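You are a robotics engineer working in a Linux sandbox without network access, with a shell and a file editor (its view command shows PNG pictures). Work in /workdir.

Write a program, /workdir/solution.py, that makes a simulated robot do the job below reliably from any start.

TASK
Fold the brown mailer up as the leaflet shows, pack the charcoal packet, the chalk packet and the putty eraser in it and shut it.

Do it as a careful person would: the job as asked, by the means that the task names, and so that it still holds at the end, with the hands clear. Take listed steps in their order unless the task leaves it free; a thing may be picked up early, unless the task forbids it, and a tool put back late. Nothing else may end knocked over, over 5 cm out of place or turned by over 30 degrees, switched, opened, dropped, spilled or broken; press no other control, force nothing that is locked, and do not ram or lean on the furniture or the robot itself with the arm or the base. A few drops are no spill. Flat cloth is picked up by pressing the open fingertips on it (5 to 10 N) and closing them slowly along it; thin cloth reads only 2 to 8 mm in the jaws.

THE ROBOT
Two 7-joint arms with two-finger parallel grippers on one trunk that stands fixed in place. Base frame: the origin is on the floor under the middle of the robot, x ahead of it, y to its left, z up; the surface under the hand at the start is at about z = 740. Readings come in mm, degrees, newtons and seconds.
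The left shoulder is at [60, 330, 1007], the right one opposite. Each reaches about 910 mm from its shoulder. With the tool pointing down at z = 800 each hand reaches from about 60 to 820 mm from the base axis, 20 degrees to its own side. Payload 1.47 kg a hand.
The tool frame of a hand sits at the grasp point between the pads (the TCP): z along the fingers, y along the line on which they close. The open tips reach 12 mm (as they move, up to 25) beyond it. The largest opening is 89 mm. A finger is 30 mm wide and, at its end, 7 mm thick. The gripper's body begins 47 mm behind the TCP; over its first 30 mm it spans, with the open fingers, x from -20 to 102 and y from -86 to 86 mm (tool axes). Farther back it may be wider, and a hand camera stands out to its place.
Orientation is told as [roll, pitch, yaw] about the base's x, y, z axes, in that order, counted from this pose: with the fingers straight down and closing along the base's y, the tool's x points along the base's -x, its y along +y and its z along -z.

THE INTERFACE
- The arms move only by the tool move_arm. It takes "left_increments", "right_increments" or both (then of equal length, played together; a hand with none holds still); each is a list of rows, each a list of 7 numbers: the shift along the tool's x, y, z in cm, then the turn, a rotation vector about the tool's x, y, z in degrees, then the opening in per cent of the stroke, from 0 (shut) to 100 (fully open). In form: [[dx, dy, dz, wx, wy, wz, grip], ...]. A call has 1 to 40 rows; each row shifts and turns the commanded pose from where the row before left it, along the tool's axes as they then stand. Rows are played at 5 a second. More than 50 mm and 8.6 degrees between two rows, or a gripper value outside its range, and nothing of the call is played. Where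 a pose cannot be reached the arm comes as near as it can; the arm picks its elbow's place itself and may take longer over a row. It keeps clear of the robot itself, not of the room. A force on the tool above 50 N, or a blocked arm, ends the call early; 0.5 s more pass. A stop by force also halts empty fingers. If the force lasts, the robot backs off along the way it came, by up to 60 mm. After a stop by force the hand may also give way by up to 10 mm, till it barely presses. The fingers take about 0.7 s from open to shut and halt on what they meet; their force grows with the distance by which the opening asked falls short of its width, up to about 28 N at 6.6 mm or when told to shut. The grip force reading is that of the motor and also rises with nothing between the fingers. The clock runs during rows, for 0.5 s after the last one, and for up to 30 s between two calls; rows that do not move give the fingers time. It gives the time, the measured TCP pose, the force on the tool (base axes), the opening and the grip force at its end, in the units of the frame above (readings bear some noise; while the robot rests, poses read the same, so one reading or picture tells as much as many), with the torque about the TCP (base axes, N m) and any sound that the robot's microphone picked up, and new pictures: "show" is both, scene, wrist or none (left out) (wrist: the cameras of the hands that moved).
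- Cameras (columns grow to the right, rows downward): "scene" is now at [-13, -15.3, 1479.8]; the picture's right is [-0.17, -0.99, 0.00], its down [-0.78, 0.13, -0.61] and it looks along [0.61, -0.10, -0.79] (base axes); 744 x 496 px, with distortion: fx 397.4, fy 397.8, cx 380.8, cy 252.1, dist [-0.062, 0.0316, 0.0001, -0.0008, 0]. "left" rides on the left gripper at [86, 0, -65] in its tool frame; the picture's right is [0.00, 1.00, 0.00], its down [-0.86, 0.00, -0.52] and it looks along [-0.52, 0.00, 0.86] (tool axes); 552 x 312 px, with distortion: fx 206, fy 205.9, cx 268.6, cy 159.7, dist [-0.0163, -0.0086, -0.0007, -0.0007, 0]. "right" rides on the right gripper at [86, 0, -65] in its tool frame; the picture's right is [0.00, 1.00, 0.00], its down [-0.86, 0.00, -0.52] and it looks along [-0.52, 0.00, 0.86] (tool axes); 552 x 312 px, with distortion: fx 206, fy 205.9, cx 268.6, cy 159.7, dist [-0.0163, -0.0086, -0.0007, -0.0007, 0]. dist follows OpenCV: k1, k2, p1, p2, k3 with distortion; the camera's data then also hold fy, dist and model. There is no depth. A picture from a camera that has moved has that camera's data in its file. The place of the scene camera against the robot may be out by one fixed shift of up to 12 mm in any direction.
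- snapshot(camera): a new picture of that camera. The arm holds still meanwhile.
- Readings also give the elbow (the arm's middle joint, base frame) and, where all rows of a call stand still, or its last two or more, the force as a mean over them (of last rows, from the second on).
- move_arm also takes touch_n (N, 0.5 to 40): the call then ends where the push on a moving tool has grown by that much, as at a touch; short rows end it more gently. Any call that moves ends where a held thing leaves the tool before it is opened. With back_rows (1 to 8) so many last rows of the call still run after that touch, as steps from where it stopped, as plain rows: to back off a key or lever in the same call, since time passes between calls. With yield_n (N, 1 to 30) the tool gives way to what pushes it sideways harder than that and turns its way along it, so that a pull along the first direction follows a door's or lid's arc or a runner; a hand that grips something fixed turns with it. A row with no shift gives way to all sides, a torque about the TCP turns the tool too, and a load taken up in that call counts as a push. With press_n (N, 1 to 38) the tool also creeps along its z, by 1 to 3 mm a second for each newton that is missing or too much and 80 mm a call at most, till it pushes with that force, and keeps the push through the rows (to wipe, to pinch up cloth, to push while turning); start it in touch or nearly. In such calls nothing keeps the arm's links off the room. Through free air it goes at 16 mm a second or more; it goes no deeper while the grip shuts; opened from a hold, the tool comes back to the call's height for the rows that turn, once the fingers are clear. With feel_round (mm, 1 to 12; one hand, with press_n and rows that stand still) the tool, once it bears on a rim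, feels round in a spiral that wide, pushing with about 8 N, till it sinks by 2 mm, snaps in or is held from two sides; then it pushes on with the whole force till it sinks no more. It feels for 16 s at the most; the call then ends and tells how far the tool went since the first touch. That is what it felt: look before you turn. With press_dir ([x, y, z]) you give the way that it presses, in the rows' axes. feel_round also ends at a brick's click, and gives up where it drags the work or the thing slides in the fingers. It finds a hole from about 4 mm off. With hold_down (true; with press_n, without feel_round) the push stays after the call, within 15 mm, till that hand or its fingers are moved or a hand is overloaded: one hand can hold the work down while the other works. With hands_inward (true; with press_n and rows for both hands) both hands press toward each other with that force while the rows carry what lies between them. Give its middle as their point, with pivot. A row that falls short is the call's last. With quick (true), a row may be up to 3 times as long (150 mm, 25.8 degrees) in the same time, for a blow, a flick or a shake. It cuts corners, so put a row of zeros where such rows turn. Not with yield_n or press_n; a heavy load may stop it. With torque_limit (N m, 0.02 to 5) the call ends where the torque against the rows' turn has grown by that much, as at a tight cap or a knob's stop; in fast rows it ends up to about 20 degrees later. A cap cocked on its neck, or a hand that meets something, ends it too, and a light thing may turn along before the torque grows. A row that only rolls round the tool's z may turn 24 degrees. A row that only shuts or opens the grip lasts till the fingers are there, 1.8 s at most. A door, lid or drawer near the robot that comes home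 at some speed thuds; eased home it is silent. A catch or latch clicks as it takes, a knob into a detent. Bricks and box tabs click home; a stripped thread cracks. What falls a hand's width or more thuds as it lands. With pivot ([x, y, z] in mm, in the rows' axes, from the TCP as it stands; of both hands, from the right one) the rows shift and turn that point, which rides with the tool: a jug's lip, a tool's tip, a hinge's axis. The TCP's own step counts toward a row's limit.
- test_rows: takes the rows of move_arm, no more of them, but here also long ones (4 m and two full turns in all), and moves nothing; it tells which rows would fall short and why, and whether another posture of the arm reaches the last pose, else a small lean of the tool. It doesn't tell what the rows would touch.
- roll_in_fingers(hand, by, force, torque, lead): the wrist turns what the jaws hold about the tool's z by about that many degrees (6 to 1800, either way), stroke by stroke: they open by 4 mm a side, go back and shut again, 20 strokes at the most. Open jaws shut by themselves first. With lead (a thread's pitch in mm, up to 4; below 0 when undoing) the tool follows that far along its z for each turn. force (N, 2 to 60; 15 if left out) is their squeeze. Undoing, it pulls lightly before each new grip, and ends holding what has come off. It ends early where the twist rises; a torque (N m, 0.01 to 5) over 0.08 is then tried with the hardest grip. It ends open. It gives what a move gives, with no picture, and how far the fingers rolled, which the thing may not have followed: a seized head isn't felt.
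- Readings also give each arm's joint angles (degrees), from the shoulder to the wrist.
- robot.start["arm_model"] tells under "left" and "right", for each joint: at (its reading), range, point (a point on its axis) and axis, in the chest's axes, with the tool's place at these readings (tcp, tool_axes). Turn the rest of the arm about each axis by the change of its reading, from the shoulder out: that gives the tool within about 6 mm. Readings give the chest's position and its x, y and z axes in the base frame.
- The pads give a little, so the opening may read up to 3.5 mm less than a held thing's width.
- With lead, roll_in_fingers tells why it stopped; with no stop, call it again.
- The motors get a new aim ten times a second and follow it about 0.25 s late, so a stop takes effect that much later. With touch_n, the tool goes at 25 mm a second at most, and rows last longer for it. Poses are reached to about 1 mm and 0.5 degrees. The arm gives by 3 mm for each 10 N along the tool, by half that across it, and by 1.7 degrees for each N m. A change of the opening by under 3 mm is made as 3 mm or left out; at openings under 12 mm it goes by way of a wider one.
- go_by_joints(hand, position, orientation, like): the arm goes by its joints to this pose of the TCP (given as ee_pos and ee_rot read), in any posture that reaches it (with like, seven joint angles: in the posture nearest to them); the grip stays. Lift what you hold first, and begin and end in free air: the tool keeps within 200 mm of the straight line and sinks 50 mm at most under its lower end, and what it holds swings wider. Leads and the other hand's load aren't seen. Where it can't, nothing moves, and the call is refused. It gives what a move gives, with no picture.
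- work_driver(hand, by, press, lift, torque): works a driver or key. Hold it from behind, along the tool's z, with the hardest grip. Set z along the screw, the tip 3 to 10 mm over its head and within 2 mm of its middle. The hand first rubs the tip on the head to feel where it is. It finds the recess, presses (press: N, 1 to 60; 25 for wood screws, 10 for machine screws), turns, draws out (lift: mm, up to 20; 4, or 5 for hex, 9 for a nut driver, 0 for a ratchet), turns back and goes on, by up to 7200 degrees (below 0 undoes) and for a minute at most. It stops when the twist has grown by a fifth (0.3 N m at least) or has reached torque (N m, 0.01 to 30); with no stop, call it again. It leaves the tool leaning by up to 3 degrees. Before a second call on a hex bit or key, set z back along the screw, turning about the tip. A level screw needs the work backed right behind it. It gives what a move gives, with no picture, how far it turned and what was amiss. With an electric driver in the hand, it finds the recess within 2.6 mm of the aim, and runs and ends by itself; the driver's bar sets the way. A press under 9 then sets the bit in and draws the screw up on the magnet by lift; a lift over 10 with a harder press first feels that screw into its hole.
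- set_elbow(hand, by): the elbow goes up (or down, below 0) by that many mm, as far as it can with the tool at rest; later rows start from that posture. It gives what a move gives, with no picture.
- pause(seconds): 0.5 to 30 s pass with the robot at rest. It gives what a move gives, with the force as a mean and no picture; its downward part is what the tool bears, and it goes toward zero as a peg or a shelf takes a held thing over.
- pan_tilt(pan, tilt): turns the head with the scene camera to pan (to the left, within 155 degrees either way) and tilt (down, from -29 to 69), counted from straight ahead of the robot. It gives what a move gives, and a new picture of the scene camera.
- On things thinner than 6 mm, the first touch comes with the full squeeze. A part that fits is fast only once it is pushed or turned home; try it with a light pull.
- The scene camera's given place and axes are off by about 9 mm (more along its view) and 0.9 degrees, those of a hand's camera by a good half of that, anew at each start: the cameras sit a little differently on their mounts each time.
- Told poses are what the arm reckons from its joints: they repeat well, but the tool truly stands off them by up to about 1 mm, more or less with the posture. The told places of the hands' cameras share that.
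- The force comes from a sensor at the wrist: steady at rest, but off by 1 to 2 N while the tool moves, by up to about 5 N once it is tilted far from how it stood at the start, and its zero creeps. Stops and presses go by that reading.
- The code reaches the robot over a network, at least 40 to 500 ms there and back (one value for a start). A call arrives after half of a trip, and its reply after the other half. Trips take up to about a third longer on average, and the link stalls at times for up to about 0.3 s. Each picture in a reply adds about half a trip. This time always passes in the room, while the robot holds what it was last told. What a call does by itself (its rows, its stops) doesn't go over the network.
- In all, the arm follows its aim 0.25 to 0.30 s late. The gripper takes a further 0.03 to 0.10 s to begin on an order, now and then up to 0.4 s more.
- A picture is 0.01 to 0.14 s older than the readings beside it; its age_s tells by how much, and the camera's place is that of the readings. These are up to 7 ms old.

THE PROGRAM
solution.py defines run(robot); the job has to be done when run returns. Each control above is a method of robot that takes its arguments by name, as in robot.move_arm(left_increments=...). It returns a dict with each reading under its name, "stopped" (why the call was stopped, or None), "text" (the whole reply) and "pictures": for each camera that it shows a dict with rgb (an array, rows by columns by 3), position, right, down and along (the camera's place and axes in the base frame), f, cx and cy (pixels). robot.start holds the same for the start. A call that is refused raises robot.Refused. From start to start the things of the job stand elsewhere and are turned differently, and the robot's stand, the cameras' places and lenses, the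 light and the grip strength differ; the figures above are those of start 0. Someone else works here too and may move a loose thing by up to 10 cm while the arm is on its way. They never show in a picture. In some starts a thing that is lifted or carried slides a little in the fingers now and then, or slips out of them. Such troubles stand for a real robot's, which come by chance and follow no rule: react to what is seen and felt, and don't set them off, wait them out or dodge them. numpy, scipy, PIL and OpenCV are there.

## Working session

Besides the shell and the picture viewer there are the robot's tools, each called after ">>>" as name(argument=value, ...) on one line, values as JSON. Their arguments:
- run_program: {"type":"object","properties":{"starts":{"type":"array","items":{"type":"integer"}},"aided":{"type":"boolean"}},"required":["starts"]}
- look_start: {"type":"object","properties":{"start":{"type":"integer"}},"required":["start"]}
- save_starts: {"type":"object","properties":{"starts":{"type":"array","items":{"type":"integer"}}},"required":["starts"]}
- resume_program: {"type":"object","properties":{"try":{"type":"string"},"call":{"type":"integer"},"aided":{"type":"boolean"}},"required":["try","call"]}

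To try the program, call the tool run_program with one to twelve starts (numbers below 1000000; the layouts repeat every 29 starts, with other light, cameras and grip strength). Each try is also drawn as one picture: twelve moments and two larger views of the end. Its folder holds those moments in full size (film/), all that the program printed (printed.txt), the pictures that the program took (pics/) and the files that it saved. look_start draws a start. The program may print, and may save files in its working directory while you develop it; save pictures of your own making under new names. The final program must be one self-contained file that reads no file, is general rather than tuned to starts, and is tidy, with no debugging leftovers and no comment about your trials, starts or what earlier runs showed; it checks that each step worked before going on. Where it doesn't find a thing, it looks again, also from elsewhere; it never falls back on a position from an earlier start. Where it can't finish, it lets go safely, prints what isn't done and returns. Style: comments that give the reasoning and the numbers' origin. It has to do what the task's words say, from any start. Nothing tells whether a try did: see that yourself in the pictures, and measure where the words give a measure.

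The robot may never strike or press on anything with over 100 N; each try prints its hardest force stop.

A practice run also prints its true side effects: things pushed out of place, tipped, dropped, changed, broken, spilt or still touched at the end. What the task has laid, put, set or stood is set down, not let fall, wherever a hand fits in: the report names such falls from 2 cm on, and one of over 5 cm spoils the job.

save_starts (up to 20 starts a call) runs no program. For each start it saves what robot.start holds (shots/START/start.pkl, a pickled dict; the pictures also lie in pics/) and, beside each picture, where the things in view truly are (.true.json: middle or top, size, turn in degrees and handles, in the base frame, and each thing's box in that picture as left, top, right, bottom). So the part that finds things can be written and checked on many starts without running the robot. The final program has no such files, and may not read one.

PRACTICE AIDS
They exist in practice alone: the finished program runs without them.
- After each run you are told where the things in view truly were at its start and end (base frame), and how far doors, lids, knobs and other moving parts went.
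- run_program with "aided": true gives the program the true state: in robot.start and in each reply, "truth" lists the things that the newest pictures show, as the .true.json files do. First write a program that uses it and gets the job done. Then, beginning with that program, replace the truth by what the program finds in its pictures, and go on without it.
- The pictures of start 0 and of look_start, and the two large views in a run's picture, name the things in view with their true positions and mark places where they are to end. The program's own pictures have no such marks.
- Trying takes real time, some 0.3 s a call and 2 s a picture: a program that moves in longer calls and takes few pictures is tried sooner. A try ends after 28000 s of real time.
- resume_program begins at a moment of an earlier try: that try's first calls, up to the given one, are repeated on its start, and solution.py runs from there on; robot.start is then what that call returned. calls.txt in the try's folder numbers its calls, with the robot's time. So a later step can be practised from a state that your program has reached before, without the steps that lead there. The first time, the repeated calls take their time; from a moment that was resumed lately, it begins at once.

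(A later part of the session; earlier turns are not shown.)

```bash
cd /workdir && ls src dev && wc -l src/* && cat b.sh && cat dev/side.py
```

```text
dev:
geo.py
hook.py
kin.py
lib0.py
load.py
model.py
side.py
steps.py
t.py

src:
0_head.py
1_mailer.py
2_vision.py
3_arms.py
4_survey.py
5_fold.py
6_pack.py
7_shut.py
8_run.py
   73 src/0_head.py
  113 src/1_mailer.py
  206 src/2_vision.py
  322 src/3_arms.py
  213 src/4_survey.py
  351 src/5_fold.py
  336 src/6_pack.py
  127 src/7_shut.py
   36 src/8_run.py
 1777 total
#!/bin/bash
# ./b.sh <<E def run... E  : dev build;  ./b.sh final : final build
cd /workdir
if [ "$1" = final ]; then cat src/*.py > solution.py; else cat src/*.py dev/hook.py - > solution.py; fi
python3 -m py_compile solution.py && rm -rf __pycache__
class SW:
    "side-wall test bed: finger under the right flap"
    def __init__(s,robot,run,n):
        DEV['aided']=True; DEV['loud']=True
        s.cell=cell=load(robot,run+'/state_ears'); DEV['n']=n; cell.view('scene'); cell.mailer=truth_mailer()
        s.hand,s.holder=cell.hands[RIGHT],cell.hands[LEFT]
        for h in cell.hands.values(): h.aim=h.measured()._replace(opening=0)
    def flap(s,outer,top,inner,along): return on({('outer',1):outer,('top',1):top,('inner',1):inner},('inner',1),173+along,2)
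    def finger(s,tip): return s.hand.pose(tip,rx(15)@ry(45)@down(-90),0,(0,6,0))
    def rolled(s,angle,along,tilt,outside):
        top=min(angle-10,90); tip=s.flap(90,top,angle-top,along); opening=max(0,(outside-tip[0])/np.cos(np.radians(tilt)))
        return s.hand.pose(tip,rx(15)@ry(tilt)@down(-90),opening,(0,opening/2,0))
    def raising(s): return [s.finger(s.flap(o,4,4,a)) for o,a in((40,52),(60,50),(80,33),(90,25))]
    def rolling(s): return [s.rolled(*p) for p in((6,25,45,126),(30,25,45,113),(50,25,45,103),(65,26,42,97),(80,28,38,96),(100,33,28,96),(120,40,18,96),(135,46,10,96),(150,50,3,96),(160,54,0,96))]
    def astride(s,w,opening): return s.hand.pose((94.7-max(opening,9.2)/2,2,w),rx(15)@down(-90),opening)
    def show(s,tag):
        c=s.cell; c.view('scene'); A=dict(truth_mailer().angles)
        if ('top',1) not in A or 'back' not in A:
            for cam in('right','left'):
                A.update({KEY[k]:t['now'] for t in c.robot.snapshot(camera=cam)['truth'] for k in[t['name'].replace('brown mailer ','')] if k in KEY})
        say(f"{tag}:",angs({k:v for k,v in A.items() if isinstance(k,str) or k[1]==1}),f"r{s.hand.tip()} F{s.hand.force()} o{float(s.hand.reading('grip_width')):.1f} | l w{s.holder.tip()[2]:.1f} F{s.holder.force()[2]:.0f}")
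```

```bash
cd /workdir && cat src/0_head* src/1_* src/2_*
```

```text
"""Fold the brown mailer up, pack the three goods in it and shut it.

Lengths are in mm, angles in degrees, forces in N.

Most places are given in the mailer's frame: the origin lies on the table under
the middle of the base panel, u runs to the right, v toward the lid and w up.
Strokes are written for the right hand and the right half of the mailer, and
are mirrored (side = -1) for the left.
"""
import re
from collections import namedtuple
from contextlib import suppress
from functools import partial

import cv2
import numpy as np
from scipy.optimize import minimize
from scipy.spatial.transform import Rotation

RIGHT, LEFT = 1, -1
UP = np.array([0., 0., 1.])


class Trouble(Exception):
    """A step did not work out."""


# ------------------------------------------------------------------ rotations

def skew(a):
    return np.array([[0, -a[2], a[1]], [a[2], 0, -a[0]], [-a[1], a[0], 0]])


def turn(axis, degrees):
    k = skew(np.divide(axis, np.linalg.norm(axis)))
    a = np.radians(degrees)
    return np.eye(3) + np.sin(a) * k + (1 - np.cos(a)) * k @ k


def rx(degrees):
    return turn((1, 0, 0), degrees)


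def ry(degrees):
    return turn((0, 1, 0), degrees)


def rz(degrees):
    return turn((0, 0, 1), degrees)


def rotation_vector(matrix):
    return Rotation.from_matrix(matrix).as_rotvec(degrees=True)


def wrap(degrees, period=360):
    return (degrees + period / 2) % period - period / 2


# The tool's axes at roll = pitch = yaw = 0.
TOOL_DOWN = np.diag([-1., 1., -1.])


def down(camera):
    """The tool pointing down, with its camera toward this azimuth."""
    return rz(camera + 180) @ TOOL_DOWN


def lean(azimuth, degrees, camera):
    """As down(camera), with the gripper's body then tipped toward the azimuth."""
    return turn(rz(azimuth)[:, 1], degrees) @ down(camera)


# ----------------------------------------------------------------- the mailer

CARD = 3.0        # thickness of the card; the creases run in its middle plane
HALF_DEPTH = 51.5  # from the middle of the base to the front and back creases

Panel = namedtuple('Panel', 'parent hinge axis outline')


def rectangle(u0, u1, v0, v1):
    return [(u0, v0), (u1, v0), (u1, v1), (u0, v1)]


def cut_pattern():
    """The flat blank, measured in hand-camera pictures. Panels that come in
    pairs are named (name, side). A crease's angle is 0 when flat, 90 when folded."""
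    panels = {
        'base': Panel(None, None, None, rectangle(-93.2, 93.2, -51.5, 51.5)),
        'front': Panel('base', (0, -51.5), (-1, 0, 0), rectangle(-89.9, 89.9, -124.3, -51.5)),
        'back': Panel('base', (0, 51.5), (1, 0, 0), rectangle(-89.9, 89.9, 51.5, 124.5)),
        'lid': Panel('back', (0, 124.5), (1, 0, 0), rectangle(-82, 82, 124.5, 224)),
        'tuck': Panel('lid', (0, 224), (1, 0, 0),
                      [(-78, 224), (78, 224), (78, 276), (64, 291), (-64, 291), (-78, 276)])}
    ear = [(89.9, 54.8), (138, 54.8), (138, 107), (114, 122.6), (89.9, 122.6)]
    wing = [(82, 128.8), (103, 132.7), (118, 141), (133, 154), (147, 171), (147, 196), (82, 217)]
    for side in (RIGHT, LEFT):
        for name, parent, hinge, outline in (
                ('back ear', 'back', 89.9, ear),
                ('front ear', 'front', 89.9, [(u, -v) for u, v in ear]),
                ('wing', 'lid', 82, wing),
                ('outer', 'base', 93.2, rectangle(93.2, 166.3, -53.2, 53.2)),
                ('top', ('outer', side), 166.3, rectangle(166.3, 173, -49.7, 49.7)),
                ('inner', ('top', side), 173,
                 [(173, -49.7), (243.6, -46), (243.6, 46), (173, 49.7)])):
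            panels[name, side] = Panel(parent, (side * hinge, 0), (0, -side, 0),
                                       [(side * u, v) for u, v in outline])
    return panels


PANELS = cut_pattern()


def panel_frames(angles):
    """For each panel, the turn and shift from the flat blank to where it is folded."""
    frames = {'base': (np.eye(3), np.zeros(3))}
    for name, panel in PANELS.items():
        if panel.parent:
            rot, shift = frames[panel.parent]
            if angles.get(name):
                fold = turn(panel.axis, angles[name])
                hinge = np.array([*panel.hinge, CARD / 2])
                rot, shift = rot @ fold, shift + rot @ (hinge - fold @ hinge)
            frames[name] = rot, shift
    return frames


def on(angles, name, u, v, w=0.):
    """Where the point (u, v, w) of the flat blank gets to with that panel.
    w = 0 is the face that lay on the table, the outside of the box."""
    rot, shift = panel_frames(angles)[name]
    return rot @ (u, v, w) + shift


class Mailer:
    """What is known of the mailer: its place, its heading and its creases' angles."""

    def __init__(self, origin, yaw, angles=None):
        self.origin, self.yaw = np.array(origin, float), yaw
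        self.angles = dict(angles or {})

    def copy(self):
        return Mailer(self.origin, self.yaw, self.angles)

    def to_base(self, points):
        return self.origin + np.asarray(points, float) @ rz(self.yaw).T

    def from_base(self, points):
        return (np.asarray(points, float) - self.origin) @ rz(self.yaw)

    def frames(self):
        """The panels' turns and shifts into the robot's base frame, stacked."""
        rots, shifts = zip(*panel_frames(self.angles).values())
        return rz(self.yaw) @ np.array(rots), self.to_base(shifts)

    def faces(self):
        """The corners of both faces of every panel, in the base frame."""
        return [np.array([(u, v, w) for u, v in panel.outline]) @ rot.T + shift
                for panel, rot, shift in zip(PANELS.values(), *self.frames())
                for w in (0, CARD)]


def edge_samples():
    """Points every 7 mm along the panels' edges: panel number, place, direction."""
    numbers, places, directions = [], [], []
    for number, panel in enumerate(PANELS.values()):
        corners = np.array([(u, v, 0.) for u, v in panel.outline])
        for a, b in zip(corners, np.roll(corners, -1, 0)):
            length = np.linalg.norm(b - a)
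            # Corners are blurred in a picture, so the last 5 mm are left out.
            for along in np.arange(5, length - 4.9, 7):
                numbers.append(number)
                places.append(a + (b - a) * along / length)
                directions.append((b - a) / length)
    return np.array(numbers), np.array(places), np.array(directions)


EDGE_PANEL, EDGE_PLACE, EDGE_DIRECTION = edge_samples()


def edge_points(mailer, which, places):
    rots, shifts = mailer.frames()
    return np.einsum('nij,nj->ni', rots[EDGE_PANEL[which]], places) + shifts[EDGE_PANEL[which]]


# --------------------------------------------------------------------- seeing

def sample(image, points):
    """The image between its pixels, at an array of (column, row)."""
    grid = np.asarray(points, np.float32).reshape(len(points), -1, 2)
    values = cv2.remap(np.asarray(image, np.float32), grid, None, cv2.INTER_LINEAR)
    return values.reshape(np.shape(points)[:-1] + np.shape(image)[2:])


def fill(shape, polygons):
    mask = np.zeros(shape, np.uint8)
    for polygon in polygons:
        cv2.fillPoly(mask, [np.round(np.clip(polygon, -3e3, 3e3) * 16).astype(np.int32)], 1, shift=4)
    return mask


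def disc(radius):
    return cv2.getStructuringElement(cv2.MORPH_ELLIPSE, (2 * radius + 1,) * 2)


class View:
    """One picture, with its pixels sorted into card, table and anything else.

    Colour is judged by log(R/G) and log(B/G), which a shadow leaves alone, and
    counted from the table's green in the same picture, which takes out the
    camera's colour cast. Card then lies near (0.35, -0.15), and whatever is
    white, grey or black near (0.17, 0.11)."""

    def __init__(self, picture, error):
        self.picture = picture
        self.error = error  # of the camera's mount: shift (mm), turn (degrees), in its own axes
        self.axes = np.array([picture['right'], picture['down'], picture['along']], float).T
        self.rgb = cv2.GaussianBlur(np.asarray(picture['rgb'], np.float32), (0, 0), 0.7) + 4
        red, blue = (np.log(self.rgb[..., i] / self.rgb[..., 1]) for i in (0, 2))
        greenness = np.clip(-0.1 - red - blue, 0, 0.2) * (red < 0.05)
        counts, reds, blues = np.histogram2d(red.ravel(), blue.ravel(), 60, [(-.5, .1), (-.4, .2)],
                                             weights=greenness.ravel())
        i, j = np.unravel_index(cv2.GaussianBlur(counts, (0, 0), 2.5).argmax(), counts.shape)
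        self.red, self.blue = red - reds[i:i + 2].mean(), blue - blues[j:j + 2].mean()
        self.table = (np.abs(self.red + 0.02) < 0.12) & (np.abs(self.blue + 0.03) < 0.11)
        self.card = (self.red > 0.24) & (self.red < 0.62) & (self.blue < -0.03)

    def camera(self):
        return (self.picture['position'] + self.axes @ self.error[:3],
                self.axes @ Rotation.from_rotvec(self.error[3:], degrees=True).as_matrix())

    def project(self, points):
        position, axes = self.camera()
        local = (np.asarray(points, float) - position) @ axes
        # Far outside the picture the lens formula would fold back into it.
        x, y = (np.clip(local[..., i] / np.maximum(local[..., 2], 1), -1.6, 1.6) for i in (0, 1))
        p = self.picture
        k1, k2, p1, p2, k3 = p.get('dist', (0,) * 5)
        r2 = x * x + y * y
        radial = 1 + r2 * (k1 + r2 * (k2 + r2 * k3))
        x, y = (x * radial + 2 * p1 * x * y + p2 * (r2 + 2 * x * x),
                y * radial + 2 * p2 * x * y + p1 * (r2 + 2 * y * y))
        return np.stack([p['f'] * x + p['cx'], p.get('fy', p['f']) * y + p['cy']], -1)

    def silhouette(self, mailer):
        return fill(self.card.shape, [self.project(face) for face in mailer.faces()])

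    def cast(self, points, z):
        """Where the camera's rays through the points meet the level z."""
        position, _ = self.camera()
        rays = np.asarray(points, float) - position
        return position + rays * ((z - position[2]) / np.minimum(rays[..., 2:], -1e-3))

    def ground(self, z):
        """Where each pixel's ray meets the level z, with the lens's distortion left out."""
        position, axes = self.camera()
        p = self.picture
        rows, columns = np.indices(self.card.shape)
        rays = np.stack(np.broadcast_arrays(columns - p['cx'], rows - p['cy'], p['f']), -1)
        return self.cast(position + rays @ axes.T, z)


class Chart:
    """A level grid to look at pictures from above: rows run along x, columns along y."""

    def __init__(self, middle, half_size, pitch):
        self.corner, self.pitch = np.array(middle[:2]) - half_size, pitch
        x, y = (self.corner[i] + np.arange(0, 2 * half_size[i], pitch) for i in (0, 1))
        self.points = np.stack(np.broadcast_arrays(x[:, None], y[None, :], middle[2]), -1)

    def warp(self, view, image):
        return sample(image, view.project(self.points))

    def cells(self, points):
        return ((np.asarray(points)[..., :2] - self.corner) / self.pitch)[..., ::-1]

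    def place(self, cells):
        return self.corner + np.asarray(cells)[..., ::-1] * self.pitch


def search_mailer(view, guess, radius, turns):
    """The place and heading, to a few mm, at which the mailer's silhouette
    covers most card and is ringed by most table."""
    span = 340  # the blank ends 300 mm from the middle of its base
    whole = Chart(guess.origin, np.full(2, span + radius), 4)
    stamp = Chart(guess.origin, np.full(2, span), 4)
    evidence = whole.warp(view, view.card * 1. - view.table)
    best, best_score = None, -np.inf
    for angle in turns:
        trial = Mailer(guess.origin, guess.yaw + angle, guess.angles)
        inside = fill(stamp.points.shape[:2],
                      [stamp.cells(view.cast(face, guess.origin[2])) for face in trial.faces()])
        pattern = 2. * inside - cv2.dilate(inside, disc(5))
        scores = cv2.matchTemplate(evidence, pattern.astype(np.float32), cv2.TM_CCORR)
        _, score, _, cell = cv2.minMaxLoc(scores)
        if score > best_score:
            trial.origin[:2] = whole.place(cell) + span
            best, best_score = trial, score
    return best


def match_edges(view, mailer, reach):
    """Pair the model's silhouette edges with steps from card to table, up to
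    reach pixels away. Gives the samples' numbers, their places on the blank,
    the edges' normals in the picture and how far along these the steps lie.
    Close to a camera, where the model's own faults look large, the last two are scaled down."""
    which = np.arange(len(EDGE_PANEL))
    low, high, ahead = (view.project(edge_points(mailer, which, EDGE_PLACE + extra))
                        for extra in (0, UP * CARD, EDGE_DIRECTION))
    normal = (ahead - low) @ [[0, 1], [-1, 0]]
    normal /= np.linalg.norm(normal, axis=1, keepdims=True) + 1e-9
    mask = view.silhouette(mailer)
    normal[sample(mask, low + 3 * normal) > sample(mask, low - 3 * normal)] *= -1
    # Of the two rims of a cut edge, the outer one makes the silhouette.
    upper = ((high - low) * normal).sum(1) > 0
    pixel = np.where(upper[:, None], high, low)

    def across(image, offsets):
        return sample(image, pixel[:, None] + normal[:, None] * np.array(offsets)[:, None])

    clear = (across(mask, (1.7, 3, 4.5)).max(1) < 0.5) & (across(mask, (-1.5, -3)).min(1) > 0.5)
    offsets = np.arange(-reach - 3, reach + 3.1, 0.5)
    card, table, red = (across(image, offsets) for image in (view.card, view.table, view.red))
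    # A step has card 2.5 to 3 px before it, table as far behind it, and passes
    # the colour half way between the two in its middle.
    n = len(offsets) - 12
    half = (red[:, :n] + red[:, 12:]) / 2
    before, after = red[:, 6:n + 6] - half, red[:, 7:n + 7] - half
    step = ((card[:, :n] + card[:, 1:n + 1] > 1) & (table[:, 11:n + 11] + table[:, 12:] > 1)
            & (before >= 0) & (after < 0))
    found = offsets[6:n + 6] + 0.5 * before / np.maximum(before - after, 1e-6)
    nearest = np.where(step, np.abs(found), np.inf).argmin(1)
    keep = clear & step.any(1)
    distance = (pixel * normal).sum(1) + found[which, nearest]
    places = EDGE_PLACE + upper[:, None] * UP * CARD
    scale = np.minimum(np.linalg.norm(edge_points(mailer, which, places) - view.camera()[0], axis=1) / 280, 1)
    return which[keep], places[keep], (normal * scale[:, None])[keep], (distance * scale)[keep]


Fit = namedtuple('Fit', 'mailers count spread sigma')


def fit_mailers(sightings, creases=None, errors=(), reaches=(8, 5, 3, 2, 2)):
    """Lay the model's edges onto those in the pictures (Gauss-Newton, with
    outliers weighted down).

    sightings: (mailer, its views) for each place at which it was seen.
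    creases: the angles to fit as well, each with how unsure it is.
    errors: camera errors to fit as well (in place), each with how unsure it is.
    Gives the fitted mailers, the number of edge points that agree, their spread
    in pixels, and how unsure the first mailer's x, y, yaw and creases remain."""
    creases = creases or {}
    mailers = [mailer.copy() for mailer, _ in sightings]
    unknowns = []  # (container, key, uncertainty)
    for mailer in mailers:
        unknowns += [(mailer.origin, 0, 15), (mailer.origin, 1, 15), (vars(mailer), 'yaw', 6)]
        for name, unsure in creases.items():
            mailer.angles.setdefault(name, 0)
            unknowns.append((mailer.angles, name, unsure))
    unknowns += [(error, i, unsure[i // 3]) for error, unsure in errors for i in range(6)]
    prior = np.array([where[key] for where, key, _ in unknowns], float)
    stiffness = np.array([unsure for _, _, unsure in unknowns], float) ** -2

    def misses():
        return np.concatenate([
            (view.project(edge_points(mailer, which, places)) * normal).sum(1) - distance
            for mailer, view, (which, places, normal, distance) in pairs])

    for reach in reaches:
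        pairs = [(mailer, view, match_edges(view, mailer, reach))
                 for mailer, (_, views) in zip(mailers, sightings) for view in views]
        miss = misses()
        slopes = np.empty((len(miss), len(unknowns)))
        for i, (where, key, _) in enumerate(unknowns):
            where[key] += 0.05
            slopes[:, i] = (misses() - miss) / 0.05
            where[key] -= 0.05
        drift = np.array([where[key] for where, key, _ in unknowns]) - prior
        change = np.zeros(len(unknowns))
        for scale in np.geomspace(reach, 0.7, 6):
            # Neighbouring points err alike, so each counts as good to 1 px only.
            weights = 1 / (1 + ((miss + slopes @ change) / scale) ** 2)
            system = slopes.T * weights @ slopes + np.diag(stiffness)
            change = -np.linalg.solve(system, slopes.T @ (weights * miss) + stiffness * drift)
        for (where, key, _), amount in zip(unknowns, change):
            where[key] += amount
    left = np.abs(miss + slopes @ change)
    sigma = dict(zip(['x', 'y', 'yaw', *creases], np.sqrt(np.diag(np.linalg.inv(system)))))
    return Fit(mailers, int((left < 1.2).sum()), np.median(left) if len(left) else np.inf, sigma)
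```

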